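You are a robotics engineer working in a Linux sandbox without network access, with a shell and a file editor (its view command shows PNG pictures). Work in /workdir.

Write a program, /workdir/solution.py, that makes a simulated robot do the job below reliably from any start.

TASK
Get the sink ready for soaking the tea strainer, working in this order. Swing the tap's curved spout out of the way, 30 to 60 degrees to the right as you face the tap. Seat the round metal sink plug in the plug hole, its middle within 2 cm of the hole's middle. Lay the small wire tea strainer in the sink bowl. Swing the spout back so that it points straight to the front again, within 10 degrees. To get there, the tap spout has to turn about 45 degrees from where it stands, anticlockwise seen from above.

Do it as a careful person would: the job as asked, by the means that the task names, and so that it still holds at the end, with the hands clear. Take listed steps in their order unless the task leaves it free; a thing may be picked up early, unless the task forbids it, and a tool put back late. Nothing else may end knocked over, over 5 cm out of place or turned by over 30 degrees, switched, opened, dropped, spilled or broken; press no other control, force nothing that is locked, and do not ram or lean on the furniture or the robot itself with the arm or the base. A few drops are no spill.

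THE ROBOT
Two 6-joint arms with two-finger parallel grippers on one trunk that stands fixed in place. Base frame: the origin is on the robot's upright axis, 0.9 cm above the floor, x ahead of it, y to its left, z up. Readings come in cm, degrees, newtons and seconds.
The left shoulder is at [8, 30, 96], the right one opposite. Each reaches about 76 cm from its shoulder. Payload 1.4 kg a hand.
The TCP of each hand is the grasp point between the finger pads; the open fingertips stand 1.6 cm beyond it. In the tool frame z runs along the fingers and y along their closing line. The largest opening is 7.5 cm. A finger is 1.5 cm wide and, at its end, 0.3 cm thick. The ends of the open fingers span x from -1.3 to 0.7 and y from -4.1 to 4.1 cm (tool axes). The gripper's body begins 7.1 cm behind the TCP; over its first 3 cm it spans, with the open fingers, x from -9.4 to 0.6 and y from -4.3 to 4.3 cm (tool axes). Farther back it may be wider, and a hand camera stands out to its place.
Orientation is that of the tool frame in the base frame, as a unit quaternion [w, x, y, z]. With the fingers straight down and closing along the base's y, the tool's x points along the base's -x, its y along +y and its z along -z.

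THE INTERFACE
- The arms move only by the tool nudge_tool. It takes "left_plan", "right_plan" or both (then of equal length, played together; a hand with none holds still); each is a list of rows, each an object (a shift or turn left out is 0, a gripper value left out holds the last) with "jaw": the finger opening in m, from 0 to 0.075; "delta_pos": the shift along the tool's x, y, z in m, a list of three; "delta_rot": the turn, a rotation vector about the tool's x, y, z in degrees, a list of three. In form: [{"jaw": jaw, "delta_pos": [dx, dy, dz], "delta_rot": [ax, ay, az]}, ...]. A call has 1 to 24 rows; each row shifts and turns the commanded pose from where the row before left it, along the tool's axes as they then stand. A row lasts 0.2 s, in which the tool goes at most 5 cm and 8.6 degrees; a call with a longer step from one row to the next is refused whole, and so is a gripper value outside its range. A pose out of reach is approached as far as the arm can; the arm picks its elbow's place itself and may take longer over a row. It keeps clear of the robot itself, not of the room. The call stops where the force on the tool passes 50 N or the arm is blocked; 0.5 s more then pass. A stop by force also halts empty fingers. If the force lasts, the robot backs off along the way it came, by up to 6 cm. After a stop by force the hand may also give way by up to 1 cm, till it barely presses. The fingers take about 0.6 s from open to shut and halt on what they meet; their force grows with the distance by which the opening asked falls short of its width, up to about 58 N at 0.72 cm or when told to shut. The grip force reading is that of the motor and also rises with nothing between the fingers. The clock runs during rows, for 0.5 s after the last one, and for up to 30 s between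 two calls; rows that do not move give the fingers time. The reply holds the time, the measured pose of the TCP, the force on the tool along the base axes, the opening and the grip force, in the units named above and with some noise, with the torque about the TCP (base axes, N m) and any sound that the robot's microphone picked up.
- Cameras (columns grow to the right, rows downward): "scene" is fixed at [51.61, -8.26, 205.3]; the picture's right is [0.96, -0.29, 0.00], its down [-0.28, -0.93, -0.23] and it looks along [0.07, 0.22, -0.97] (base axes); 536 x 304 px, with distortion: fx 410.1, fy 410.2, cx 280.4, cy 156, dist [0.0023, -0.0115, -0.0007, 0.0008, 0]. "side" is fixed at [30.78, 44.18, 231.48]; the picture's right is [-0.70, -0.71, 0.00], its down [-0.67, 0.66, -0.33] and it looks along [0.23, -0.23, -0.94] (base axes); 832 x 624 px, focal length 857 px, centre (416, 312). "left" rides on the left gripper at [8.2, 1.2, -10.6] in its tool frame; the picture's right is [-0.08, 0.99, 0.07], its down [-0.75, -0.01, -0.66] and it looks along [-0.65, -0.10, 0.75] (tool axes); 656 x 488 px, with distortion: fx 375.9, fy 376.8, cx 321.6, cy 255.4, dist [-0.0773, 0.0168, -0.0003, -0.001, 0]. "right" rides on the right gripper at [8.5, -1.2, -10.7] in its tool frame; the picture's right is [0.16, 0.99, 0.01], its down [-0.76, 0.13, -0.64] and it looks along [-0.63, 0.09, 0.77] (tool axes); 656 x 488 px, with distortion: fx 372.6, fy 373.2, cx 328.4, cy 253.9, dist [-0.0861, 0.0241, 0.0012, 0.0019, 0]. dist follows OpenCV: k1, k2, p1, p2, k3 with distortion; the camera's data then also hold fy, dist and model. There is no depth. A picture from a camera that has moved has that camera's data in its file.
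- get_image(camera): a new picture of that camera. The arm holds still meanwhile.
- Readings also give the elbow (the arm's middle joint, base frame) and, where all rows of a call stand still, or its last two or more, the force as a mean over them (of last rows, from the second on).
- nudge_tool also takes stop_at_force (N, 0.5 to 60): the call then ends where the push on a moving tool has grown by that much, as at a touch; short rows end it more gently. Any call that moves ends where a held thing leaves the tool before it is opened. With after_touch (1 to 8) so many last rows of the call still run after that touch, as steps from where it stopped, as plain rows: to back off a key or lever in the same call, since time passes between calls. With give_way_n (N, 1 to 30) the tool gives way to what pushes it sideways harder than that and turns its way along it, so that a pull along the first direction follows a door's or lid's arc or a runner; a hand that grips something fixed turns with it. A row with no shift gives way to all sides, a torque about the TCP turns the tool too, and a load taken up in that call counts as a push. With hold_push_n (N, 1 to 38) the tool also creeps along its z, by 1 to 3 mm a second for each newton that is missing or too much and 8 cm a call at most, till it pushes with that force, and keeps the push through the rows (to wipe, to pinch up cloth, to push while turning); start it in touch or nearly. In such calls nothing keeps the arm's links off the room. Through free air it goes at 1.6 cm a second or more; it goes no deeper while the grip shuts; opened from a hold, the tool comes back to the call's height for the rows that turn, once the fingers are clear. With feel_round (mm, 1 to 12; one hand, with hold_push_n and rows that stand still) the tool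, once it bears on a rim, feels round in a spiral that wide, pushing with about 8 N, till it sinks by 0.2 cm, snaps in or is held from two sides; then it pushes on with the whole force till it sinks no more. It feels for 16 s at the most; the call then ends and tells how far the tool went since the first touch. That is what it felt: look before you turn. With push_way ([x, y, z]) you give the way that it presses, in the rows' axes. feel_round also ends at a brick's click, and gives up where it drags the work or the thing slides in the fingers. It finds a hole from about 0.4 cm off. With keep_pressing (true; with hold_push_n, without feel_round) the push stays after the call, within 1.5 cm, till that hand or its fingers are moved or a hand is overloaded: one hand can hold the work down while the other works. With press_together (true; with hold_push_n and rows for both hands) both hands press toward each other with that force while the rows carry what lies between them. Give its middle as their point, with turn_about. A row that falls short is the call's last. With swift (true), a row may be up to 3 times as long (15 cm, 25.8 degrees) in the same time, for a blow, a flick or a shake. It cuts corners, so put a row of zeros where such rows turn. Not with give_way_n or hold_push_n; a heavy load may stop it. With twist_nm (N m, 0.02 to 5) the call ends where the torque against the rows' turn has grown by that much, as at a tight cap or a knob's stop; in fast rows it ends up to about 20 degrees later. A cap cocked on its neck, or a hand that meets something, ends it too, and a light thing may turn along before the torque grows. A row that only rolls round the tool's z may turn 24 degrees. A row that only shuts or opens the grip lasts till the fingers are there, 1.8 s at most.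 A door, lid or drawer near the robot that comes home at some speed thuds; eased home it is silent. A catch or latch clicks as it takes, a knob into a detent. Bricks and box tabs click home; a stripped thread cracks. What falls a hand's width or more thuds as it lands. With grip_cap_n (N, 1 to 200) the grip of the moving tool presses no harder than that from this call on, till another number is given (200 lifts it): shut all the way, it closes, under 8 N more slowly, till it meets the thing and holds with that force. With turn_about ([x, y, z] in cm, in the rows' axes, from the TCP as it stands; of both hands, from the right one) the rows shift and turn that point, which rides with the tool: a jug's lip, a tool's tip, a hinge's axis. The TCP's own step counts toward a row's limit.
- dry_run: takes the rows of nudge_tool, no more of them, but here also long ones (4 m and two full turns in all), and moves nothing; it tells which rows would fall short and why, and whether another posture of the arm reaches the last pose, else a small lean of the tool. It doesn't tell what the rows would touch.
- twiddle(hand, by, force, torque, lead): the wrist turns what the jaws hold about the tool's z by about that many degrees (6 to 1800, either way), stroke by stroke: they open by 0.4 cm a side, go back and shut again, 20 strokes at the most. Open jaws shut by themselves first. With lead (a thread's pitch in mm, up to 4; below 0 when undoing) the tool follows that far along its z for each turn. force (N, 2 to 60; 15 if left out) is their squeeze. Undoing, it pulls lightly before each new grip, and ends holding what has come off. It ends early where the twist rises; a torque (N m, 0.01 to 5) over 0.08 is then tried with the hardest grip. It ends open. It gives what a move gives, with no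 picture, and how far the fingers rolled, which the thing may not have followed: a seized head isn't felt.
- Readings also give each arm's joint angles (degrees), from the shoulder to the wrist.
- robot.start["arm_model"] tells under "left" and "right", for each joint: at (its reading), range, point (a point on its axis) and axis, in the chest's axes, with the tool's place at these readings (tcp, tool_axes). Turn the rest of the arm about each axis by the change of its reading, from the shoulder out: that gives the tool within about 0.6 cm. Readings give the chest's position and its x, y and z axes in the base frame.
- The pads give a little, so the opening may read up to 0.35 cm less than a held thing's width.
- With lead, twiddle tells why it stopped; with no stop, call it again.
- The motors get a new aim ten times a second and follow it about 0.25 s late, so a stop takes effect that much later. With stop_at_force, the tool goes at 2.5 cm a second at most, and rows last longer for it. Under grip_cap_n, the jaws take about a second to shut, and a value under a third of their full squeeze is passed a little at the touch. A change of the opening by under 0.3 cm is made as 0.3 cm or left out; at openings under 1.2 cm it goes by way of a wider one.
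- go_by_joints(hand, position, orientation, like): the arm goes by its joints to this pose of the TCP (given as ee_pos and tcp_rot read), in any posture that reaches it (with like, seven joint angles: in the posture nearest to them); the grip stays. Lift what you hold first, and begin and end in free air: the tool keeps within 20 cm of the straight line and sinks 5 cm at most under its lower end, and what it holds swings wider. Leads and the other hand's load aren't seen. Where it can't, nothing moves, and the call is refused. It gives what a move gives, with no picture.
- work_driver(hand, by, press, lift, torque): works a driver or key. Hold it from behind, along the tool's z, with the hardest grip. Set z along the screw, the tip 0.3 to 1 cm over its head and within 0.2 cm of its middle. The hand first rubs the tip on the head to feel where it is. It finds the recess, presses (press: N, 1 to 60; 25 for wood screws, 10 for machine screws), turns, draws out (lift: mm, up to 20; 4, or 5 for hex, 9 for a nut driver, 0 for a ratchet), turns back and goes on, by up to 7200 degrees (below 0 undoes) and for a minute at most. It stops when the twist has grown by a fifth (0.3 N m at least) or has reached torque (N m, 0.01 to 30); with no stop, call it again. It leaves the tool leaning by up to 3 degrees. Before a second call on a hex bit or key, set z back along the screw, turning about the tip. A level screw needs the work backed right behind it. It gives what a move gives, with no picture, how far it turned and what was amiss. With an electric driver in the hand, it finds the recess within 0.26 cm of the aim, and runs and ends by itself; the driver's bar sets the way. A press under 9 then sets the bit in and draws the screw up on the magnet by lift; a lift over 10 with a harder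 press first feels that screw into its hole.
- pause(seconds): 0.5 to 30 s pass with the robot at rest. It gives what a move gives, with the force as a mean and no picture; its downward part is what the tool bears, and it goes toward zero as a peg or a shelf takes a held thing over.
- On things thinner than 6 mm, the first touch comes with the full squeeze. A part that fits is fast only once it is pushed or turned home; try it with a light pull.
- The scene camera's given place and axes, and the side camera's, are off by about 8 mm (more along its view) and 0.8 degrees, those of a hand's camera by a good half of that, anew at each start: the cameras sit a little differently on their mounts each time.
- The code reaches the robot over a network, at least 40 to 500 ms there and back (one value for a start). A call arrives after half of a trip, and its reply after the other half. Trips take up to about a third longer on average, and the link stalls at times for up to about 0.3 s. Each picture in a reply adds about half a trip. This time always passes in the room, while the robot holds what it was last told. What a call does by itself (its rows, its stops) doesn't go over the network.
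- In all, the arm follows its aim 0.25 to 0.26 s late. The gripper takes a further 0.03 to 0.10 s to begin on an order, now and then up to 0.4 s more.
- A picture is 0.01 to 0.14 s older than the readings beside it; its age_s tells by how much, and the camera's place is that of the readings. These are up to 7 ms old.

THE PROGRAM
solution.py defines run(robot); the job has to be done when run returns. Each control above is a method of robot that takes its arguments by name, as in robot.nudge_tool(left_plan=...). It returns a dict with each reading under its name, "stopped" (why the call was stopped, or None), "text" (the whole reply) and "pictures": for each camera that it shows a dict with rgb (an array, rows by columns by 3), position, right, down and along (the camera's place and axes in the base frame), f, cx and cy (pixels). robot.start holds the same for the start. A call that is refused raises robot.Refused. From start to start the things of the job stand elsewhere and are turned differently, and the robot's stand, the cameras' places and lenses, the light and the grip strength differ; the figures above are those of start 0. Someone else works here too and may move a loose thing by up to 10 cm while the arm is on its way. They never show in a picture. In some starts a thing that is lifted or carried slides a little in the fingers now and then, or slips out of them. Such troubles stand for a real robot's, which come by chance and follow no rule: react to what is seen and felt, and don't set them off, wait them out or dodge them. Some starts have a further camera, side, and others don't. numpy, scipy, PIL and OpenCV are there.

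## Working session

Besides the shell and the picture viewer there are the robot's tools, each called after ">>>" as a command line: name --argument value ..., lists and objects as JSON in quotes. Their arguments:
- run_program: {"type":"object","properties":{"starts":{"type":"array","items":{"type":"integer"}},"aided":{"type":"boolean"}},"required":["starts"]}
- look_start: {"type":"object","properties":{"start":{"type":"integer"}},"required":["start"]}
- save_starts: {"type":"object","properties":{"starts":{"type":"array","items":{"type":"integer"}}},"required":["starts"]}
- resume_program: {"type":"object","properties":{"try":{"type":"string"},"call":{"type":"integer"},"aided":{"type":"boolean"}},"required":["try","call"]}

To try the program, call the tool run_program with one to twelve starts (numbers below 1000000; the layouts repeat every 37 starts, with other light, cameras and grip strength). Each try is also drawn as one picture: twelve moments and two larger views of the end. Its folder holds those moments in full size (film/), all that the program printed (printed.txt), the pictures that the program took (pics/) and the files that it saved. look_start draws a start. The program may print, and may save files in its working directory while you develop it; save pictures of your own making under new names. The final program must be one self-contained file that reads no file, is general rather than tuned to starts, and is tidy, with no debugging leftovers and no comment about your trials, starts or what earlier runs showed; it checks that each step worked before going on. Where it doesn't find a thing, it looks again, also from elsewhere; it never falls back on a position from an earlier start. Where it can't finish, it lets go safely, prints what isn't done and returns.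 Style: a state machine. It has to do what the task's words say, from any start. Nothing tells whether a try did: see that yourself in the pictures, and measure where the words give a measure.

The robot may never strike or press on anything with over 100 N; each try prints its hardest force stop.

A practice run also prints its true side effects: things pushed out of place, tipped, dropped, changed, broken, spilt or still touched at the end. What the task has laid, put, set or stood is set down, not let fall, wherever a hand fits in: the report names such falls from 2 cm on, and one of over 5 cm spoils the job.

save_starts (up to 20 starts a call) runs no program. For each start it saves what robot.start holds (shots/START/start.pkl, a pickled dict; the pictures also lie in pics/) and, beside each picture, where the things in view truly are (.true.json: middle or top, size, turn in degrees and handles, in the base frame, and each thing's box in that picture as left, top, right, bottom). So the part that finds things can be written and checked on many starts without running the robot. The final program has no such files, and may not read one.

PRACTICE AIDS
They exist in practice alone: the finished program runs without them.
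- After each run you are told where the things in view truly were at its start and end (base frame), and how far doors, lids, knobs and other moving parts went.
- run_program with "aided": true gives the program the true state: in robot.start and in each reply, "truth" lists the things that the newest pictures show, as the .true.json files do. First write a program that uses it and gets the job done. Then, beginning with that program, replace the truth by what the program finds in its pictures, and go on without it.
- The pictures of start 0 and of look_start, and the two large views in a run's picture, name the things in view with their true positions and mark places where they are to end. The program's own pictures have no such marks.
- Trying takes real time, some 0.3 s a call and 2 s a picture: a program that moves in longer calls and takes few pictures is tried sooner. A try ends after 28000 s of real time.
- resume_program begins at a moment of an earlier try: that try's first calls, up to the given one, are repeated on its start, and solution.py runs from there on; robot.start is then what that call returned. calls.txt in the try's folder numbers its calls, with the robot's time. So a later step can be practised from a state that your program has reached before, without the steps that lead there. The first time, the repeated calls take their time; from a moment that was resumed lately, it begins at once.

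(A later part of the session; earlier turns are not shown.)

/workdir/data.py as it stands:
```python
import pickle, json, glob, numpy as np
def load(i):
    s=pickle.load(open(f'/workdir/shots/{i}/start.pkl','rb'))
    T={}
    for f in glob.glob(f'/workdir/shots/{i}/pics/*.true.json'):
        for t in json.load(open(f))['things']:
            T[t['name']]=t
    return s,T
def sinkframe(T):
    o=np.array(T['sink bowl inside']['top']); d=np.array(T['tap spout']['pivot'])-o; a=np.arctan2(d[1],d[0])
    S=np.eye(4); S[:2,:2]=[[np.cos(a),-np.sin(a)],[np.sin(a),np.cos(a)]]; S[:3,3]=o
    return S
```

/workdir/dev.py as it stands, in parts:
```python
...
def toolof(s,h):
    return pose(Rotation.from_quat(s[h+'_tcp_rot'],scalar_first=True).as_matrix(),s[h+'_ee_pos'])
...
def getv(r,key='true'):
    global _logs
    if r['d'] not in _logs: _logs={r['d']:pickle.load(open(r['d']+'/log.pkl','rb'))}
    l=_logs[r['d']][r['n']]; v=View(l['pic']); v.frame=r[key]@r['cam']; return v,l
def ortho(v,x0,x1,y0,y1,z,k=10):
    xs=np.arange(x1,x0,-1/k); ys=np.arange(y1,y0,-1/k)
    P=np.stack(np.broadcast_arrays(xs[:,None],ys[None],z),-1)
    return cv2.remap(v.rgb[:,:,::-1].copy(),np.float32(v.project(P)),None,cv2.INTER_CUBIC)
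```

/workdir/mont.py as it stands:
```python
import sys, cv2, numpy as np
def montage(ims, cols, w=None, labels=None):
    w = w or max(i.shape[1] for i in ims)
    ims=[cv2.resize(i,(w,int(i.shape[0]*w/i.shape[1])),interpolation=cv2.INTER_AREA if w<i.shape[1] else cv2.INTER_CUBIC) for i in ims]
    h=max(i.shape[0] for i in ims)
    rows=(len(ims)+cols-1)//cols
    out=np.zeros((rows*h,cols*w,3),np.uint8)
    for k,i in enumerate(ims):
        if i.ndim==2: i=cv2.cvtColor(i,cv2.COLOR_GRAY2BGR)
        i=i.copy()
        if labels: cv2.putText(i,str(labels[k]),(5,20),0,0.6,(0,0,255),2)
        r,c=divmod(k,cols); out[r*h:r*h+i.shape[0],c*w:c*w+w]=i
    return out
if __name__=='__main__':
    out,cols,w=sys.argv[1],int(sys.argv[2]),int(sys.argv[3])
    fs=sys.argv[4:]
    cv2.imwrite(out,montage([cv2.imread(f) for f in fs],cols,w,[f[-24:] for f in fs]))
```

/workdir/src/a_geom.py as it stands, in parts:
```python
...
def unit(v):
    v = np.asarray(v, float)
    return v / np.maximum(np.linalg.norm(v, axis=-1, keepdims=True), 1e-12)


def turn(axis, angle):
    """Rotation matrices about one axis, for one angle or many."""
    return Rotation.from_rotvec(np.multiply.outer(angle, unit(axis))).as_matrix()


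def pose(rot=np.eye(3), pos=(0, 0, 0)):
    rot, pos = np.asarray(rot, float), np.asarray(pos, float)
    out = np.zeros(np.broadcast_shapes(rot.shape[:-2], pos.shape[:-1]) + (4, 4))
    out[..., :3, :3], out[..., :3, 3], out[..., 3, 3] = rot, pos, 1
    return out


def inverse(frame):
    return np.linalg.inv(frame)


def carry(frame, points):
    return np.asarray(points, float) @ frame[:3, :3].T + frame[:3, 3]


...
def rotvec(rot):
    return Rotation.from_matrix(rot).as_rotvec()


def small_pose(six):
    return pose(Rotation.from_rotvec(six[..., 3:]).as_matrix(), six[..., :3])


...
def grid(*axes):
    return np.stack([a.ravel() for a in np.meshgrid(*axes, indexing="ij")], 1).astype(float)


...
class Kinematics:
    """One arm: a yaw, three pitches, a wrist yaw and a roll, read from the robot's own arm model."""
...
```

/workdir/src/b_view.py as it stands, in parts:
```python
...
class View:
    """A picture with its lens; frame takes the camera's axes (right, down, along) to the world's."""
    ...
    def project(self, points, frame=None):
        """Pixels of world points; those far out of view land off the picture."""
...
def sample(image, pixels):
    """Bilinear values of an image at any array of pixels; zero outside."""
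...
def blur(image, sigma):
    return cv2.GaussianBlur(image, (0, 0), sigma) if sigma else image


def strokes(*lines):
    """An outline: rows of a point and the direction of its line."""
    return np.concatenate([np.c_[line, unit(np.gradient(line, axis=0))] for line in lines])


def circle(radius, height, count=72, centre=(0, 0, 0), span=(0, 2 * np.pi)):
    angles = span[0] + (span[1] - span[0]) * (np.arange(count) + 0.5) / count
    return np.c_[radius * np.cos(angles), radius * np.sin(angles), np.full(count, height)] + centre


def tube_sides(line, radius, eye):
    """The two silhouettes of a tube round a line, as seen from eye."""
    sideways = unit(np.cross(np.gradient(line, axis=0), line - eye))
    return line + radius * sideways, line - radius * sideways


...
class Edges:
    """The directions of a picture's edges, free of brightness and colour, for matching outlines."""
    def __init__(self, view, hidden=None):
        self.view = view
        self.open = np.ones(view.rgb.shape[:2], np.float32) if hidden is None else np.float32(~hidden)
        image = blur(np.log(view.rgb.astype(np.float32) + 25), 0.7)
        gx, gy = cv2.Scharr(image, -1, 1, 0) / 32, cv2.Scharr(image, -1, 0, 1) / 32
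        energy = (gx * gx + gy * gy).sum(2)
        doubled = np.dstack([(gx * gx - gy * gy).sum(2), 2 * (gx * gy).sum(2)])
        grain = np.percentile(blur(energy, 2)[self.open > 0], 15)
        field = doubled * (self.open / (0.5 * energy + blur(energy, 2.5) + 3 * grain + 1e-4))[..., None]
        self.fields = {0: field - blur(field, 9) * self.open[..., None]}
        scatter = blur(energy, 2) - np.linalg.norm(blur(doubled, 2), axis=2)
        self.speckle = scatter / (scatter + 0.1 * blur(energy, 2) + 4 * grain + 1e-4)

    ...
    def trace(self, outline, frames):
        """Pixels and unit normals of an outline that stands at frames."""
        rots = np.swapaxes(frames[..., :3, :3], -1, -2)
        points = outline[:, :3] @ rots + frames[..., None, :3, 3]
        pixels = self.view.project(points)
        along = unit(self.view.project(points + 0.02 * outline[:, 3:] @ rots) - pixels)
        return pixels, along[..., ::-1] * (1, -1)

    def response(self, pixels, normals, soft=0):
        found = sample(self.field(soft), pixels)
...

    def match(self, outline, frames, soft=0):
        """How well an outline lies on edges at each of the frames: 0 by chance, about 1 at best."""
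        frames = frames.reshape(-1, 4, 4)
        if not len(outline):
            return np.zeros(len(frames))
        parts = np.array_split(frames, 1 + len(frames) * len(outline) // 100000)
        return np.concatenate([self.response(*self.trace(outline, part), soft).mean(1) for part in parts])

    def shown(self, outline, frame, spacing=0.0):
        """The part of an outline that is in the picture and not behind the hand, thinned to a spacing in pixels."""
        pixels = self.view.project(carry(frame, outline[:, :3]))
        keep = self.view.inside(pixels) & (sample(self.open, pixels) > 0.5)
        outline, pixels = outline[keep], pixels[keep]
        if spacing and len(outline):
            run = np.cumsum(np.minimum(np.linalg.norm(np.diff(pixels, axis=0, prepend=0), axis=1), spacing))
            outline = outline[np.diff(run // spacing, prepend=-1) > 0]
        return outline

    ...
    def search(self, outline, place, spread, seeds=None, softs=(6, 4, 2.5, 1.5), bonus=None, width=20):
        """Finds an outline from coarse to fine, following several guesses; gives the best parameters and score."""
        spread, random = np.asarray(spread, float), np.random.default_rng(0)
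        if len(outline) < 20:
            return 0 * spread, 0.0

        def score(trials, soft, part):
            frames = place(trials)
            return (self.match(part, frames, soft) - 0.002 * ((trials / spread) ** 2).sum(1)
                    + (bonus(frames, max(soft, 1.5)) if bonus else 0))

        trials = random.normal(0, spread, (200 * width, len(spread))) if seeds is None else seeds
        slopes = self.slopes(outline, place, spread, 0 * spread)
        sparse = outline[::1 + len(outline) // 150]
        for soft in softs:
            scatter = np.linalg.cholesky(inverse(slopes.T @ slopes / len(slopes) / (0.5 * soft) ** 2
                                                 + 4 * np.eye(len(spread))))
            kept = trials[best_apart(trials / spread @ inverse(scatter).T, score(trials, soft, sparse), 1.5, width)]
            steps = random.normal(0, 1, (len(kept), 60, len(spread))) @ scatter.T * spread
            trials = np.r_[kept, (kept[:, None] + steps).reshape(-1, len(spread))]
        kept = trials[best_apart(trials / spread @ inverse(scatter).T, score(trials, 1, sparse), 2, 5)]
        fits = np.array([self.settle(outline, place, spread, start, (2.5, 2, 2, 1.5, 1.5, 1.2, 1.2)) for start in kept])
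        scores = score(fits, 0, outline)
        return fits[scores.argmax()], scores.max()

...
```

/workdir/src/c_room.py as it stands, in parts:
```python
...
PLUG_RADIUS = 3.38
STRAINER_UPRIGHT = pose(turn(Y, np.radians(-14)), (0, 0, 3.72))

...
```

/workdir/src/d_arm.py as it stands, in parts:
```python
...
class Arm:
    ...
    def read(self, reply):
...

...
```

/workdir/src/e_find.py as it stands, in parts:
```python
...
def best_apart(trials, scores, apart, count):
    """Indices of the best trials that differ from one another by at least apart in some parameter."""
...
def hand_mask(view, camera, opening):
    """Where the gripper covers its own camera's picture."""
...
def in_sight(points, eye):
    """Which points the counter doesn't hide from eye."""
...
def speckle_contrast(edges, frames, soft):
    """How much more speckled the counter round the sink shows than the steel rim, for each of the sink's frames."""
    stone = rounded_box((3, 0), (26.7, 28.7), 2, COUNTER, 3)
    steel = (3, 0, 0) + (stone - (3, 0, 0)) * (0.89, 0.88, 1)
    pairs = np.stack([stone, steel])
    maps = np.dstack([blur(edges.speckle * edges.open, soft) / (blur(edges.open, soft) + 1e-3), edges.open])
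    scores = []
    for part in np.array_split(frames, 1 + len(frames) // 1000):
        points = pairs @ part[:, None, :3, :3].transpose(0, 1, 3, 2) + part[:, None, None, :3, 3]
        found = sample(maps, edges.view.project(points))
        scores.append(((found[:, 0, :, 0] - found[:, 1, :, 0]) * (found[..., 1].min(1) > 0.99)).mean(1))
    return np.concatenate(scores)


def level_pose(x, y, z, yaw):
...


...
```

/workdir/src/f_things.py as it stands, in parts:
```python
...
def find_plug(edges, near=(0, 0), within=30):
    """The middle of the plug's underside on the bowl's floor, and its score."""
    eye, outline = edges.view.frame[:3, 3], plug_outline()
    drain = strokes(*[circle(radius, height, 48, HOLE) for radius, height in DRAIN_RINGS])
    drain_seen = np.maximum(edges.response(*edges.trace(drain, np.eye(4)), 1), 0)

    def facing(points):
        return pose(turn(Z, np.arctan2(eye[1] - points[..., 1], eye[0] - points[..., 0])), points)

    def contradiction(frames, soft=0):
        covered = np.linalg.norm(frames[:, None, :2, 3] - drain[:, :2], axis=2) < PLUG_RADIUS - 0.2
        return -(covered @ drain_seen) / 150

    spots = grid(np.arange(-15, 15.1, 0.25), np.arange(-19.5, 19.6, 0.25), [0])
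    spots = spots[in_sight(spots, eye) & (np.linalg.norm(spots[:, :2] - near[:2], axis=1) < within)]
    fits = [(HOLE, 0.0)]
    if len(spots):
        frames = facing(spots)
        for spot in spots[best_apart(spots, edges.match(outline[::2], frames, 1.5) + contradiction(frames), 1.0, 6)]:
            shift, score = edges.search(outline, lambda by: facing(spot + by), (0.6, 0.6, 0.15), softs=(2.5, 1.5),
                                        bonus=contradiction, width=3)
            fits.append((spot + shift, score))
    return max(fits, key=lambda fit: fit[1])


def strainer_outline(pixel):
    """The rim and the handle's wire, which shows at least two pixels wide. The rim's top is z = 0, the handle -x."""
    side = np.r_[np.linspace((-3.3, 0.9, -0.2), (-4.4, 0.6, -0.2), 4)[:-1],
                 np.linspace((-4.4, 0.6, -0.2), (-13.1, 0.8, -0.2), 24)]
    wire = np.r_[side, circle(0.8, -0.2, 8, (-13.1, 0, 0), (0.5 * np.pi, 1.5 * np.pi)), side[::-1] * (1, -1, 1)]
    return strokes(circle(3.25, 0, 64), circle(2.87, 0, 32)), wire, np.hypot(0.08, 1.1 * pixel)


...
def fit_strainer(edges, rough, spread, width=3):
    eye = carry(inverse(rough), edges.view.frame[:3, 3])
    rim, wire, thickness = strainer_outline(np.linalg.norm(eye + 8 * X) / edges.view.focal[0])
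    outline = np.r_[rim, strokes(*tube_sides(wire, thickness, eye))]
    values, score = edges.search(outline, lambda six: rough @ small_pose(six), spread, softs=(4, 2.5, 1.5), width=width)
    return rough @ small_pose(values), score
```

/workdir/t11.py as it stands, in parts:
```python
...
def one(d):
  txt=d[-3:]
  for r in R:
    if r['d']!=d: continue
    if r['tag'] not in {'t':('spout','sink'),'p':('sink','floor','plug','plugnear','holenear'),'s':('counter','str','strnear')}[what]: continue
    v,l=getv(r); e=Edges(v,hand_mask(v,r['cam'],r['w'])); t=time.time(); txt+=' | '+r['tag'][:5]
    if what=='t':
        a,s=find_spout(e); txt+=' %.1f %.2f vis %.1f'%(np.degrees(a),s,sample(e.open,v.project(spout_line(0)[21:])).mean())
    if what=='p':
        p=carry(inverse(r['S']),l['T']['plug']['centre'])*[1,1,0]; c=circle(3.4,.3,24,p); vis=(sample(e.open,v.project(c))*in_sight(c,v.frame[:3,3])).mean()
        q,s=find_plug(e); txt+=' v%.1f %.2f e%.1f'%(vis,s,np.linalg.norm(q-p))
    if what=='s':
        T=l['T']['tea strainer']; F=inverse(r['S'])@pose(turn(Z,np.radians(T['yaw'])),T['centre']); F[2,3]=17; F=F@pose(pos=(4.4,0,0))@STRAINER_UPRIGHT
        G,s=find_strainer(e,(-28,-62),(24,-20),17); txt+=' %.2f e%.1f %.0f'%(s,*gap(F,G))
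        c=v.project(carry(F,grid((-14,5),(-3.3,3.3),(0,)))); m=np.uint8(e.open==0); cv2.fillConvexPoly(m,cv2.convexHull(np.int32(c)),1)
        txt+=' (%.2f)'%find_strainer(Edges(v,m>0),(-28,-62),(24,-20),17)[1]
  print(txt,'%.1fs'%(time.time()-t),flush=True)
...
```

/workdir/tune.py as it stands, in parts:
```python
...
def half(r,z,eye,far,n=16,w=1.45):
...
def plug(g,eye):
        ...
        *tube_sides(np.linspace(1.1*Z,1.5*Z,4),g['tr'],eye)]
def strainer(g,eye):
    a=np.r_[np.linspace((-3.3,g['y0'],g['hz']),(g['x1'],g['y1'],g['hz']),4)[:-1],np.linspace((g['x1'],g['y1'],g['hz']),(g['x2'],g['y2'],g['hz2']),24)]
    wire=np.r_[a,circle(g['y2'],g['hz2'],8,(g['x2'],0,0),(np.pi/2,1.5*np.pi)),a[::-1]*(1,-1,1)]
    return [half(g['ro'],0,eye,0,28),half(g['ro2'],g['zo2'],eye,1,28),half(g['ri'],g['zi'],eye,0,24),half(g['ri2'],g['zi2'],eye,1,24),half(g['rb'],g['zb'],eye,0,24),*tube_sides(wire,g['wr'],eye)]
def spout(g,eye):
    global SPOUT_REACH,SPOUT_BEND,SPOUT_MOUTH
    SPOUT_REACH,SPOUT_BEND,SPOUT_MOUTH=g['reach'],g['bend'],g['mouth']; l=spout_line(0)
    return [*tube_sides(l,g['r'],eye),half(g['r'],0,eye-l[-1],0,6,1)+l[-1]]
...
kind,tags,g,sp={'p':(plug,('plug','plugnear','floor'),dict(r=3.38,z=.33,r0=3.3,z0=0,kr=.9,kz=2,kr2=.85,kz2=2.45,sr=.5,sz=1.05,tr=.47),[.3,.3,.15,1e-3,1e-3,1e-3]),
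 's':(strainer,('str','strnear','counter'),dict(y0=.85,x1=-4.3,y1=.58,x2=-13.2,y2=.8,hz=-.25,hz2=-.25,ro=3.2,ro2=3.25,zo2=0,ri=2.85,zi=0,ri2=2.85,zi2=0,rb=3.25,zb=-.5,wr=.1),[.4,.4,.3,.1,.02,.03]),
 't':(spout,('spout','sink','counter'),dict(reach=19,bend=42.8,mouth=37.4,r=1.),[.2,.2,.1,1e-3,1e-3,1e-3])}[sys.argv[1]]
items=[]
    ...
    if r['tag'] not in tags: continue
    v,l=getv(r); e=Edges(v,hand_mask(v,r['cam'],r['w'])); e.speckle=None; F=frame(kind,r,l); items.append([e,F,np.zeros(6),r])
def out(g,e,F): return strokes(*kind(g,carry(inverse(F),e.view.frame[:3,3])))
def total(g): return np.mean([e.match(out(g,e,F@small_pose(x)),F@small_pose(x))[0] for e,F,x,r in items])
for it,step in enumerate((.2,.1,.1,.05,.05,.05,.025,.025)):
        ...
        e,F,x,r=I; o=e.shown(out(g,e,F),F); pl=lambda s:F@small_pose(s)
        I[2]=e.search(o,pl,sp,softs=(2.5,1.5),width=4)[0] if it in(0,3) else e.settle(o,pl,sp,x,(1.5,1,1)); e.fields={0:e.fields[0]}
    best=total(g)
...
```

View /workdir/tmp/m.png

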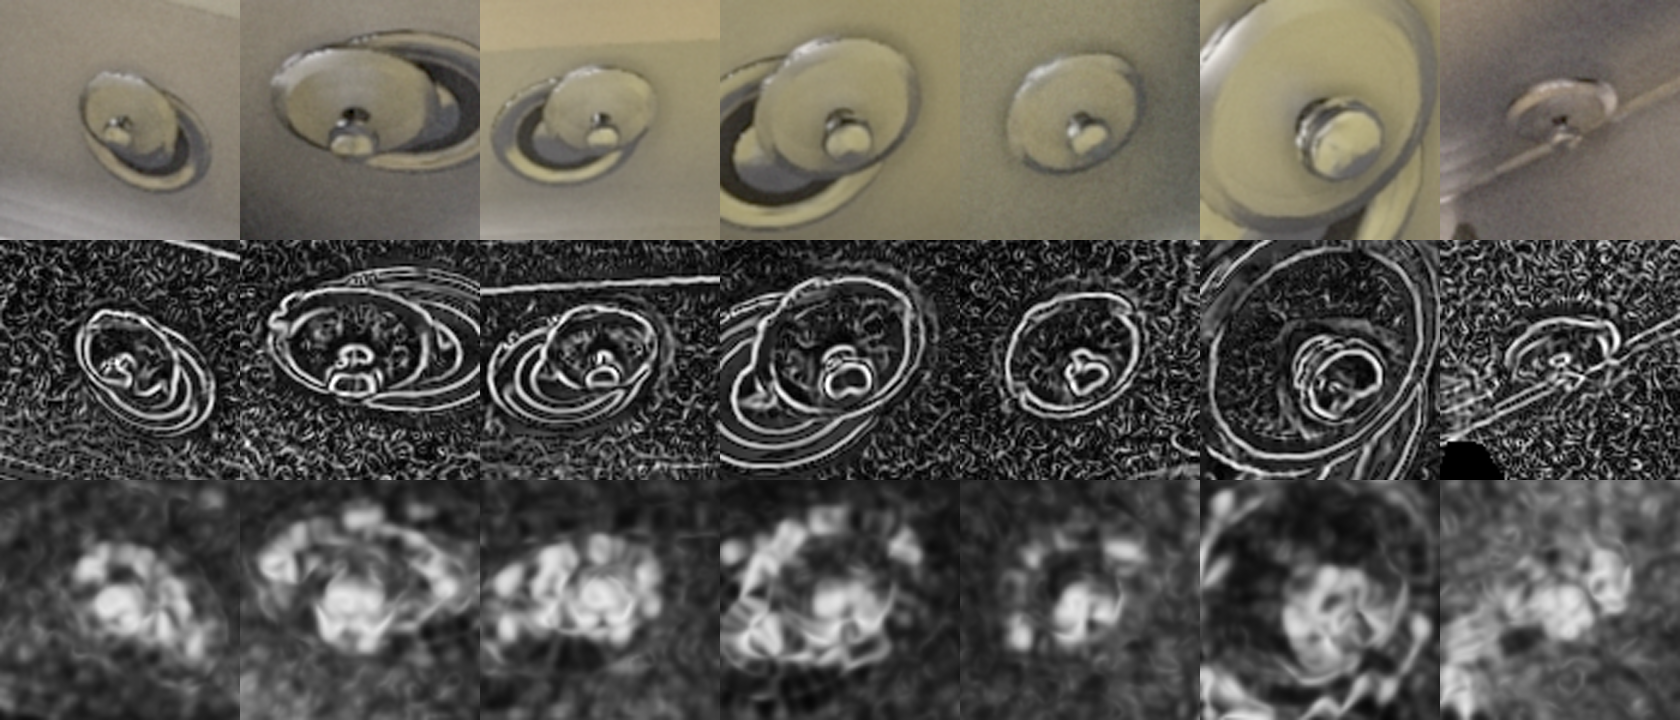

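```bash
cd /workdir && python - <<'E'
s=open('src/b_view.py').read()
a=s.index('    def match('); b=s.index('    def shown(')
s=s[:a]+'''    def match(self, outline, frames, soft=0):
        """How much of an outline lies on edges at each of the frames: 0 by chance, 1 at best."""
        frames = frames.reshape(-1, 4, 4)
        scores = []
        for part in np.array_split(frames, 1 + len(frames) * len(outline) // 100000):
            stretches = ndimage.uniform_filter1d(self.response(*self.trace(outline, part), soft), 5, axis=1)
            scores.append(np.tanh(stretches / 0.45).mean(1))
        return np.concatenate(scores)

    def speckle_at(self, points, frames):
        """The mean speckle at a thing's points, for each of its frames."""
        placed = points @ np.swapaxes(frames[:, :3, :3], 1, 2) + frames[:, None, :3, 3]
        return sample(self.speckle, self.view.project(placed)).mean(1)

'''+s[b:]
s=s.replace("self.speckle = scatter / (","self.speckle = self.open * scatter / (")
s=s.replace("""        scores = score(fits, 0, outline)
""","""        fits = np.r_[fits, kept]
        scores = score(fits, 0, outline)
""")
open('src/b_view.py','w').write(s)
s=open('src/e_find.py').read()
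s=s.replace("blur(edges.speckle * edges.open, soft)","blur(edges.speckle, soft)")
open('src/e_find.py','w').write(s)
s=open('src/f_things.py').read()
s=s.replace("drain_seen = np.maximum(edges.response(*edges.trace(drain, np.eye(4)), 1), 0)","drain_seen = ndimage.median_filter(edges.response(*edges.trace(drain, np.eye(4)), 1), 9).clip(0, 0.5)\n    knob = np.r_[circle(0.4, 1.2, 6), circle(0.8, 2.2, 10)]")
s=s.replace("""    def contradiction(frames, soft=0):
""","""    def clues(frames, soft=0):
        \"\"\"The chrome knob sparkles, and no ring of the drain may show through the plug.\"\"\"
""").replace("return -(covered @ drain_seen) / 150","return 0.7 * (edges.speckle_at(knob, frames) - 0.5) - covered @ drain_seen / 80").replace("contradiction","clues")
s=s.replace("softs=(2.5, 1.5),","softs=(2.5, 1.5, 1),").replace("softs=(4, 2.5, 1.5), width","softs=(4, 2.5, 1.5, 1), width")
open('src/f_things.py','w').write(s)
E
export OMP_NUM_THREADS=1 OPENBLAS_NUM_THREADS=1; python prep.py | sort | cut -c1-170; for k in t p s; do python t11.py $k | sort; done
```

```text
111  sink:1.18/1.5/3.5 spout:1.04/0.2/0.3 floor:0.84/0.2/0.5 plug:0.71/0.5/0.1 plugn:0.82/0.3/0.4 holen:0.73/0.1/0.2 | count:0.81/1.8/1.5 str:0.86/0.5/0.6 strne:0.55/0.6/
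112  sink:1.08/1.3/4.2 spout:1.01/0.4/0.7 floor:0.86/0.3/0.3 plug:0.80/0.5/0.2 holen:0.80/1.4/0.6 | count:0.93/0.9/2.6 str:0.73/0.4/0.5 strne:0.59/0.5/0.3 |
113  sink:1.11/2.1/4.6 spout:0.91/0.1/0.1 floor:0.77/0.2/0.6 plug:0.72/0.2/0.3 plugn:0.68/0.6/0.3 holen:0.69/0.5/0.2 | count:0.83/1.7/2.6 str:0.86/0.2/0.8 strne:0.58/0.4/
114  sink:1.05/1.3/1.9 spout:0.98/0.3/0.5 floor:0.63/0.4/0.4 plug:0.67/0.7/0.2 holen:0.79/0.2/0.5 count:0.96/0.3/0.7 str:0.95/0.1/0.4 strne:0.92/0.1/0.2 |
115  sink:1.09/0.9/3.8 spout:1.07/0.1/0.5 floor:0.84/0.7/0.4 plug:0.83/0.5/0.3 plugn:0.82/0.6/0.3 holen:0.82/0.4/0.1 | count:0.66/0.5/4.6 str:0.79/0.7/0.7 strne:0.35/1.0/
116  sink:0.96/2.3/2.6 spout:0.90/0.3/0.5 floor:0.78/0.5/0.2 plug:0.65/0.6/0.2 plugn:0.80/0.3/0.2 holen:0.76/0.1/0.1 count:0.97/0.5/0.6 str:1.01/0.2/0.2 strne:0.90/0.6/0.
118  sink:1.18/1.7/5.4 spout:0.98/0.3/0.4 floor:0.85/0.3/0.2 plug:0.68/0.6/0.4 plugn:0.65/0.3/0.2 holen:0.65/0.3/0.2 count:1.00/0.3/0.4 str:0.76/0.3/0.2 strne:0.63/0.4/0.
120  sink:1.09/1.8/3.6 spout:1.07/0.3/0.3 floor:0.80/0.6/0.4 plug:0.68/0.9/0.3 plugn:0.63/1.3/0.6 holen:0.78/0.9/0.6 | count:1.07/2.4/4.8 str:0.83/0.4/0.2 strne:0.67/0.5/
126  sink:0.97/1.8/1.9 spout:1.05/0.2/0.1 floor:0.63/0.4/0.4 plug:0.69/0.5/0.3 plugn:0.68/0.5/0.4 holen:0.80/0.6/0.3 | count:0.62/2.4/1.8 str:0.56/0.6/1.5 strne:0.47/1.2/
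132  sink:1.03/0.8/4.1 spout:1.04/0.2/0.3 floor:0.64/0.2/0.3 plug:0.63/0.3/0.6 plugn:0.56/0.3/0.1 holen:0.59/0.1/0.1 | count:0.76/0.8/2.2 str:1.03/0.1/0.3 strne:0.90/0.3/
134  sink:1.01/1.2/1.5 spout:1.02/0.2/0.3 floor:0.75/0.1/0.3 plug:0.62/0.2/0.3 plugn:0.60/0.6/0.2 holen:0.63/0.1/0.1 count:0.96/0.5/0.5 str:0.58/0.1/0.1 strne:0.55/0.5/0.
146  sink:1.10/0.9/1.7 spout:1.04/0.1/0.1 floor:0.80/0.2/0.3 plug:0.74/0.6/0.4 plugn:0.77/0.6/0.4 holen:0.81/0.4/0.3 count:1.03/0.4/0.4 str:0.73/0.2/0.4 strne:0.80/0.3/0.
111 | sink 1.0 0.03 vis 0.0 | spout 0.0 0.40 vis 1.0 0.2s
112 | sink 43.0 0.06 vis 0.0 | spout 0.0 0.44 vis 1.0 0.2s
113 | sink -0.5 0.04 vis 0.1 | spout 0.0 0.52 vis 1.0 0.2s
114 | sink 0.0 0.31 vis 0.5 | spout 0.5 0.41 vis 1.0 0.2s
115 | sink -4.5 0.36 vis 1.0 | spout -4.0 0.25 vis 1.0 0.2s
116 | sink -1.0 0.27 vis 0.5 | spout -1.0 0.29 vis 1.0 0.2s
118 | sink 0.0 0.22 vis 0.5 | spout -0.5 0.32 vis 1.0 0.2s
120 | sink 0.0 0.26 vis 0.5 | spout -4.5 0.28 vis 1.0 0.2s
126 | sink -30.0 0.00 vis 0.0 | spout 0.0 0.32 vis 1.0 0.2s
132 | sink 59.0 0.04 vis 0.0 | spout 0.0 0.49 vis 1.0 0.2s
134 | sink 0.0 0.26 vis 0.5 | spout -1.0 0.36 vis 1.0 0.2s
146 | sink -2.5 0.21 vis 0.0 | spout 1.0 0.39 vis 1.0 0.2s
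111 | sink v1.0 0.90 e0.2 | floor v1.0 0.85 e0.7 | plug v1.0 0.76 e0.1 | plugn v1.0 0.82 e0.1 | holen v0.6 0.22 e7.2 0.4s
112 | sink v0.0 0.46 e31.5 | floor v0.2 0.34 e28.2 | plug v1.0 0.84 e0.2 | holen v0.0 0.23 e22.4 0.4s
113 | sink v1.0 0.87 e0.1 | floor v1.0 0.71 e0.2 | plug v1.0 0.78 e0.2 | plugn v1.0 0.75 e0.1 | holen v1.0 0.79 e0.1 0.4s
114 | sink v1.0 0.73 e0.3 | floor v1.0 0.71 e0.2 | plug v1.0 0.82 e0.3 | holen v1.0 0.60 e0.8 0.5s
115 | sink v1.0 0.84 e0.6 | floor v0.8 0.36 e24.6 | plug v1.0 0.79 e0.2 | plugn v1.0 0.67 e0.1 | holen v0.8 0.60 e0.1 0.4s
116 | sink v1.0 0.79 e0.3 | floor v1.0 0.70 e0.3 | plug v1.0 0.65 e0.4 | plugn v1.0 0.59 e0.1 | holen v1.0 0.65 e0.1 0.4s
118 | sink v1.0 0.80 e0.1 | floor v1.0 0.80 e0.3 | plug v1.0 0.85 e0.3 | plugn v1.0 0.57 e0.1 | holen v1.0 0.64 e0.1 0.5s
120 | sink v1.0 0.85 e0.8 | floor v1.0 0.67 e0.9 | plug v1.0 0.80 e0.1 | plugn v1.0 0.64 e1.1 | holen v0.5 0.19 e24.3 0.5s
126 | sink v0.0 0.45 e40.1 | floor v0.0 0.31 e42.7 | plug v1.0 0.73 e0.2 | plugn v0.3 0.15 e1.8 | holen v0.0 0.14 e36.4 0.5s
132 | sink v1.0 0.64 e0.4 | floor v1.0 0.73 e0.6 | plug v1.0 0.78 e0.3 | plugn v1.0 0.51 e0.1 | holen v1.0 0.54 e0.1 0.5s
134 | sink v1.0 0.67 e0.3 | floor v1.0 0.64 e0.5 | plug v1.0 0.72 e0.2 | plugn v1.0 0.57 e0.3 | holen v1.0 0.59 e0.2 0.5s
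146 | sink v0.0 0.48 e40.3 | floor v0.0 0.33 e39.3 | plug v1.0 0.63 e0.1 | plugn v0.4 0.21 e1.7 | holen v0.0 0.23 e24.3 0.5s
111 | count 0.74 e18.4 145 (0.74) | str 0.83 e14.9 159 (0.84) | strne 0.64 e8.0 180 (0.64) 1.5s
112 | count 0.59 e26.9 52 (0.59) | str 0.59 e25.6 65 (0.59) | strne 0.71 e16.7 113 (0.71) 1.5s
113 | count 0.59 e19.4 96 (0.59) | str 0.64 e26.6 135 (0.64) | strne 0.74 e18.1 127 (0.74) 1.6s
114 | count 0.58 e0.7 3 (0.32) | str 0.78 e25.5 87 (0.78) | strne 0.81 e23.8 90 (0.81) 1.5s
115 | count 0.77 e22.3 54 (0.77) | str 0.66 e15.8 70 (0.66) | strne 0.45 e0.5 4 (0.42) 1.6s
116 | count 0.53 e42.3 66 (0.53) | str 0.47 e0.4 6 (0.42) | strne 0.52 e36.2 44 (0.52) 1.7s
118 | count 0.80 e31.6 24 (0.80) | str 0.74 e24.9 28 (0.74) | strne 0.49 e23.7 12 (0.49) 1.8s
120 | count 0.46 e0.2 4 (0.32) | str 0.63 e19.5 87 (0.63) | strne 0.77 e19.0 96 (0.78) 1.6s
126 | count 0.78 e20.9 173 (0.80) | str 0.74 e21.3 178 (0.75) | strne 0.68 e23.5 179 (0.68) 1.5s
132 | count 0.82 e29.2 53 (0.82) | str 0.71 e34.2 33 (0.71) | strne 0.86 e30.2 33 (0.86) 1.5s
134 | count 0.81 e18.5 153 (0.81) | str 0.81 e20.8 148 (0.81) | strne 0.42 e1.2 1 (0.30) 1.5s
146 | count 0.59 e37.0 23 (0.59) | str 0.83 e20.3 48 (0.83) | strne 0.63 e12.6 26 (0.63) 1.5s
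```

```bash
cd /workdir && python - <<'E'
s=open('src/f_things.py').read()
a=s.index('def strainer_outline(')
s=s[:a]+'''def strainer_wire():
    """The handle's wire. The strainer's frame has its origin in the middle of the rim's top, the handle along -x."""
    side = np.r_[np.linspace((-3.3, 0.9, -0.2), (-4.4, 0.6, -0.2), 4)[:-1],
                 np.linspace((-4.4, 0.6, -0.2), (-13.1, 0.8, -0.2), 24)]
    return np.r_[side, circle(0.8, -0.2, 8, (-13.1, 0, 0), (0.5 * np.pi, 1.5 * np.pi)), side[::-1] * (1, -1, 1)]


def openness(edges, frames):
    """1 where the strainer's rim shows as a wide ring, 0 where it is seen edge on and any line would fit it."""
    sight = unit(edges.view.frame[:3, 3] - frames[..., :3, 3])
    return np.clip((np.abs((sight * frames[..., :3, 2]).sum(-1)) - 0.15) / 0.25, 0, 1)


def strainer_score(edges, rim, handle, frames, soft=0):
    parts = np.array([edges.match(rim, frames, soft), edges.match(handle, frames, soft)])
    return (0.75 * parts.min(0) + 0.25 * parts.max(0)) * openness(edges, frames)


def find_strainer(edges, low, high, level, lying=STRAINER_UPRIGHT):
    """The strainer's frame, with its cup between two corners on a level surface, and its score."""
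    spots = grid(np.arange(low[0], high[0], 0.35), np.arange(low[1], high[1], 0.35), [level])
    cups = spots + lying[:3, 3]
    spots = spots[in_sight(cups, edges.view.frame[:3, 3]) & (sample(edges.open, edges.view.project(cups)) > 0.5)]
    if not len(spots):
        return None, 0.0
    rim, handle, scores, guesses = strokes(circle(3.1, 0, 32)), strokes(strainer_wire())[::2], [], []
    for yaw in np.arange(10) * np.pi / 5:
        frames = level_pose(*spots.T, yaw) @ lying
        scores.append(edges.match(rim, frames, 1.5) * openness(edges, frames))
    for spot in spots[best_apart(spots, np.max(scores, 0), 0.8, 30)]:
        trials = grid((-0.25, 0, 0.25), (-0.25, 0, 0.25), [0], np.radians(np.arange(0, 360, 2.5))) + (*spot, 0)
        scores = strainer_score(edges, rim, handle, level_pose(*trials.T) @ lying, 1.5)
        guesses += [(*trials[k], scores[k]) for k in best_apart(trials, scores, (9, 9, 9, 0.3), 3)]
    guesses = np.array(guesses)
    chosen = guesses[best_apart(guesses[:, :4], guesses[:, 4], (1.5, 1.5, 1.5, 0.15), 6), :4]
    fits = [fit_strainer(edges, level_pose(*guess) @ lying, (0.4, 0.4, 0.25, 0.04, 0.02, 0.06)) for guess in chosen]
    return max(fits, key=lambda fit: fit[1])


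def fit_strainer(edges, rough, spread, width=5):
    """Refines a rough frame of the strainer. Its wire shows at least two pixels wide."""
    eye = carry(inverse(rough), edges.view.frame[:3, 3])
    thickness = np.hypot(0.08, 1.1 * np.linalg.norm(eye + 8 * X) / edges.view.focal[0])
    rim = strokes(circle(3.25, 0, 72), circle(2.87, 0, 40))
    handle = strokes(*tube_sides(strainer_wire(), thickness, eye))
    values, _ = edges.search(np.r_[rim, handle], lambda six: rough @ small_pose(six), spread,
                             softs=(2.5, 1.5, 1, 0.7), width=width)
    frame = rough @ small_pose(values)
    return frame, strainer_score(edges, rim, handle, frame)[0]
'''
open('src/f_things.py','w').write(s)
E
sed -i "s/txt+=' %.2f e%.1f %.0f'%(s,\*gap(F,G))/txt+=' o%.1f %.2f e%.1f %.0f'%(openness(e,F),s,*gap(F,G))/" t11.py
export OMP_NUM_THREADS=1 OPENBLAS_NUM_THREADS=1; for k in s; do python t11.py $k | sort; done
```

```text
111 | count o1.0 0.67 e0.6 5 (0.26) | str o1.0 0.68 e0.4 1 (0.23) | strne o1.0 0.52 e1.0 2 (0.16) 1.8s
112 | count o1.0 0.42 e0.8 3 (0.28) | str o1.0 0.47 e0.8 4 (0.29) | strne o1.0 0.52 e1.1 4 (0.25) 1.9s
113 | count o1.0 0.55 e0.4 5 (0.27) | str o1.0 0.59 e0.5 4 (0.28) | strne o1.0 0.36 e1.1 1 (0.19) 1.8s
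114 | count o1.0 0.55 e0.4 4 (0.27) | str o1.0 0.62 e0.3 3 (0.29) | strne o1.0 0.60 e0.5 5 (0.23) 1.8s
115 | count o0.5 0.31 e12.8 30 (0.25) | str o0.3 0.31 e9.6 110 (0.26) | strne o0.3 0.12 e2.1 49 (0.12) 1.9s
116 | count o1.0 0.46 e0.4 6 (0.41) | str o1.0 0.44 e0.3 6 (0.35) | strne o1.0 0.33 e0.6 2 (0.24) 2.0s
118 | count o1.0 0.35 e0.3 2 (0.27) | str o0.4 0.29 e22.2 100 (0.29) | strne o0.0 0.13 e9.0 163 (0.15) 2.2s
120 | count o1.0 0.44 e0.4 5 (0.28) | str o1.0 0.58 e1.0 5 (0.24) | strne o1.0 0.55 e0.7 4 (0.19) 1.8s
126 | count o1.0 0.65 e1.3 2 (0.31) | str o1.0 0.65 e1.5 3 (0.26) | strne o1.0 0.40 e0.9 2 (0.23) 1.8s
132 | count o0.6 0.32 e0.4 3 (0.30) | str o1.0 0.61 e1.5 2 (0.27) | strne o1.0 0.45 e0.4 3 (0.22) 1.8s
134 | count o1.0 0.61 e0.8 0 (0.25) | str o1.0 0.48 e0.2 0 (0.21) | strne o0.8 0.29 e1.6 2 (0.12) 1.8s
146 | count o0.7 0.36 e1.0 2 (0.27) | str o0.6 0.44 e0.2 3 (0.31) | strne o0.0 0.18 e14.2 150 (0.18) 1.9s
```

```bash
cd /workdir && cat > t9.py <<'E'
from dev import *
R=pickle.load(open('tmp/prep.pkl','rb')); ims=[]; acc=[]
for r in R:
    if r['tag'] not in('str','strnear'): continue
    v,l=getv(r); T=l['T']['tea strainer']; F=inverse(r['S'])@pose(turn(Z,np.radians(T['yaw'])),T['centre']); F[2,3]=17; F=F@pose(pos=(4.4,0,0))@STRAINER_UPRIGHT
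    e=Edges(v,hand_mask(v,r['cam'],r['w']))
    if openness(e,F)<1: continue
    G,s=find_strainer(e,F[:2,3]-3,F[:2,3]+3,17); print(r['d'][-3:],r['tag'],'%.2f'%s,G[:3,3]-F[:3,3],np.degrees(rotvec(F[:3,:3].T@G[:3,:3])))
    v.frame=inverse(G)@v.frame; im=ortho(v,-15,6,-4.5,4.5,-0.1,22); im=(255*(im/255.)**.7).astype(np.uint8)
    for p in np.r_[circle(3.25,0,16),circle(2.87,0,16),strainer_wire()[::3]]: cv2.circle(im,(int((4.5-p[1])*22),int((6-p[0])*22)),1,(0,0,255),-1)
    ims.append(im)
cv2.imwrite('tmp/m.png',montage(ims[:18],9))
E
python t9.py
```

```text
111 str 0.69 [-0.36 -0.18 -0.07] [ 1.41 -0.54 -0.09]
111 strnear 0.51 [-1.14 -0.23 -0.05] [-2.08 -0.39 -0.94]
112 str 0.44 [-0.49 -0.36  0.38] [ 2.65  0.67 -0.59]
112 strnear 0.52 [-0.86  0.75 -0.08] [ 1.39 -1.78 -4.03]
113 str 0.61 [-0.48  0.12 -0.01] [ 3.02 -1.45 -2.19]
113 strnear 0.37 [-0.99 -0.06 -0.03] [-0.02 -0.21 -0.81]
114 str 0.63 [0.13 0.28 0.01] [ 3.82 -2.75 -1.25]
114 strnear 0.60 [-0.25  0.39  0.23] [ 2.6  -3.63 -1.86]
116 str 0.44 [-0.04  0.17  0.28] [ 6.16 -0.8  -0.79]
116 strnear 0.36 [-0.18 -0.35  0.32] [3.38 0.88 1.16]
120 str 0.58 [-0.84  0.17  0.3 ] [ 0.89  0.27 -1.07]
120 strnear 0.55 [-0.28  0.69 -0.1 ] [ 1.19 -2.35 -3.77]
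126 str 0.64 [ 0.43 -1.45  0.1 ] [ 1.14 -1.57  1.76]
126 strnear 0.39 [ 0.79 -0.74 -0.05] [ 3.3  -0.17  0.75]
132 str 0.55 [-0.46 -0.16  0.37] [ 5.    1.18 -0.48]
132 strnear 0.49 [-0.95 -0.07  0.76] [ 0.37  0.21 -0.51]
134 str 0.47 [-0.27  0.   -0.12] [-0.67  0.3  -0.29]
```

View /workdir/tmp/m.png

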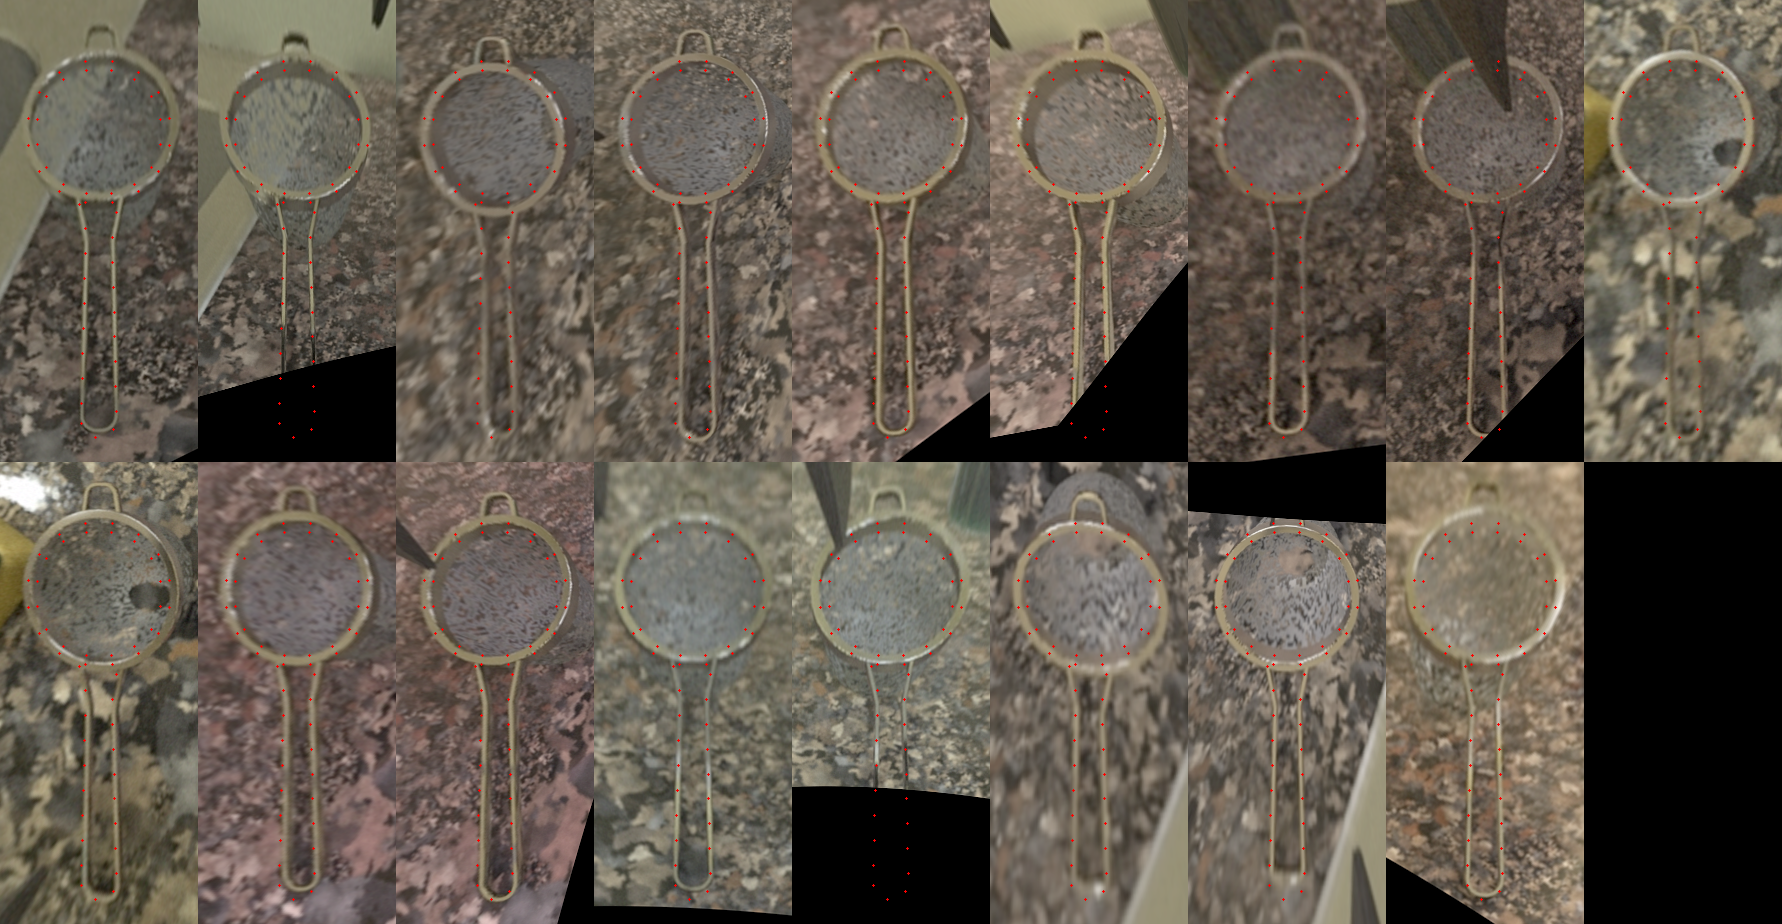

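```bash
cd /workdir && python - <<'E'
s=open('tune.py').read()
a=s.index('def strainer('); b=s.index('def spout(')
s=s[:a]+'''def strainer(g,eye):
    a=np.r_[np.linspace((-3.6,g['y0'],g['hz']),(g['x1'],g['y1'],g['hz']),4)[:-1],np.linspace((g['x1'],g['y1'],g['hz']),(g['x2'],g['y2'],g['hz2']),24)]
    wire=np.r_[a,circle(g['y2'],g['hz2'],8,(g['x2'],0,0),(np.pi/2,1.5*np.pi)),a[::-1]*(1,-1,1)]
    return [circle(g['ro'],0,56),circle(g['ro']-.42-g['dr']*.2,g['zi']*.3,48),half(g['ro']-.3+g['rb']*.5,-.6+g['zb']*.5,eye,0,24,1.2),half(g['ro']-.42,-.6+g['zb2']*.5,eye,1,24,1.2),*tube_sides(wire,np.hypot(.08,(1.1+g['wr'])*np.linalg.norm(eye+8*X)/350),eye)]
'''+s[b:]
a=s.index("dict(y0="); b=s.index(",[.4,.4,.3")
s=s[:a]+"dict(y0=.85,x1=-5,y1=.58,x2=-13.2,y2=.8,hz=-.25,hz2=-.25,ro=3.5,dr=0,zi=0,rb=0,zb=0,zb2=0,wr=0)"+s[b:]
s=s.replace("F=frame(kind,r,l); items.append","F=frame(kind,r,l)\n    if kind is strainer and openness(e,F)<1: continue\n    items.append").replace("softs=(2.5,1.5),width=4","softs=(4,2.5,1.5,1,.7),width=10")
open('tune.py','w').write(s)
E
export OMP_NUM_THREADS=1 OPENBLAS_NUM_THREADS=1; python tune.py s
```

```text
0.6433722535454859 {'y0': 0.925, 'x1': -5.3, 'y1': 0.58, 'x2': -13.175, 'y2': 0.775, 'hz': -0.1, 'hz2': -0.2, 'ro': 3.5, 'dr': -0.2, 'zi': 0.075, 'rb': -0.55, 'zb': 0.125, 'zb2': 0.6, 'wr': -1.1}
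mean [-0.02 -0.18  0.05  0.89  0.3  -0.38] sd [0.36 0.38 0.23 1.53 0.69 0.95]
[0.74 0.68 0.5  0.34 0.7  0.62]
[('111', 3), ('111', 0), ('111', 0), ('112', 2), ('112', 0), ('112', 1), ('113', 2), ('113', 1), ('113', 0), ('114', 3), ('114', 4), ('114', 1), ('116', 4), ('116', 3), ('116', 0), ('120', 2), ('120', 1), ('120', 0), ('126', 1), ('126', 3), ('126', 1), ('132', 0), ('132', 0), ('134', -1), ('134', -2)]
```

```bash
cd /workdir && python - <<'E'
s=open('src/f_things.py').read()
s=s.replace("""np.linspace((-3.3, 0.9, -0.2), (-4.4, 0.6, -0.2), 4)[:-1],
                 np.linspace((-4.4, 0.6, -0.2), (-13.1, 0.8, -0.2), 24)]""","""np.linspace((-3.6, 0.92, -0.1), (-5.3, 0.58, -0.1), 5)[:-1],
                 np.linspace((-5.3, 0.58, -0.1), (-13.2, 0.78, -0.2), 22)]""").replace("circle(0.8, -0.2, 8, (-13.1, 0, 0)","circle(0.78, -0.2, 8, (-13.2, 0, 0)")
s=s.replace("circle(3.1, 0, 32)","circle(3.33, 0, 32)").replace("circle(3.25, 0, 72), circle(2.87, 0, 40)","circle(3.5, 0, 60), circle(3.12, 0, 52)").replace("1.1 * np.linalg.norm(eye","0.8 * np.linalg.norm(eye")
open('src/f_things.py','w').write(s)
s=open('src/c_room.py').read().replace("(0, 0, 3.72)","(0, 0, 3.78)")
open('src/c_room.py','w').write(s)
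E
export OMP_NUM_THREADS=1 OPENBLAS_NUM_THREADS=1; python t11.py s | sort; python - <<'E'
from dev import *
s,T=load(0); K=Kinematics(s['arm_model']['left'],np.array(s['chest position']))
print(np.degrees(K.limits),K.lengths,np.degrees(K.pitches),np.degrees(K.at),K.centre_in_tool,K.shoulder,K.foot)
cs=np.array([ (inverse(toolof(s,h))@View(s['pictures'][h]).frame)[:3,3] for i in range(0,40,2) for s in [load(i)[0]] for h in ('left','right')]); print(cs.min(0),cs.max(0))
E
```

```text
111 | count o1.0 0.82 e0.2 2 (0.29) | str o1.0 0.78 e0.2 3 (0.26) | strne o1.0 0.62 e0.5 1 (0.16) 1.6s
112 | count o1.0 0.54 e0.2 3 (0.30) | str o1.0 0.63 e0.2 2 (0.25) | strne o1.0 0.77 e0.9 2 (0.24) 1.7s
113 | count o1.0 0.67 e0.2 2 (0.26) | str o1.0 0.75 e0.3 1 (0.28) | strne o1.0 0.53 e0.7 1 (0.17) 1.7s
114 | count o1.0 0.72 e0.1 2 (0.27) | str o1.0 0.76 e0.2 2 (0.25) | strne o1.0 0.70 e0.2 1 (0.21) 1.7s
115 | count o0.5 0.36 e3.3 108 (0.26) | str o0.3 0.29 e10.1 110 (0.19) | strne o0.3 0.12 e3.1 20 (0.12) 1.7s
116 | count o1.0 0.49 e0.5 1 (0.38) | str o1.0 0.58 e0.3 2 (0.38) | strne o1.0 0.50 e0.3 3 (0.21) 1.9s
118 | count o1.0 0.42 e0.3 1 (0.26) | str o0.4 0.22 e29.5 142 (0.24) | strne o0.0 0.15 e9.9 167 (0.15) 1.9s
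120 | count o1.0 0.61 e0.1 1 (0.30) | str o1.0 0.75 e0.3 2 (0.23) | strne o1.0 0.77 e0.5 2 (0.20) 1.6s
126 | count o1.0 0.68 e1.2 3 (0.21) | str o1.0 0.74 e1.6 3 (0.24) | strne o1.0 0.44 e1.4 3 (0.19) 1.7s
132 | count o0.6 0.37 e0.9 1 (0.30) | str o1.0 0.78 e0.6 1 (0.27) | strne o1.0 0.79 e0.4 1 (0.21) 1.8s
134 | count o1.0 0.64 e0.3 3 (0.25) | str o1.0 0.67 e0.2 2 (0.22) | strne o0.8 0.26 e1.9 2 (0.12) 1.8s
146 | count o0.7 0.43 e1.0 1 (0.23) | str o0.6 0.47 e0.6 0 (0.32) | strne o0.0 0.20 e13.6 145 (0.18) 2.0s
[[-148.  173.]
 [ -88.  118.]
 [   2.  175.]
 [ -88.   88.]
 [   2.  178.]
 [-118.  118.]] [26.4  25.22  7.39] [  4.84  78.57 179.78] [-0.14  4.84 87.47 87.49 90.36 -0.21] [ -4.4   -0.   -16.63] [ 2. 96.] [ 6.   30.01 91.91]
[  7.48  -1.34 -10.75] [  8.74   1.41 -10.09]
```

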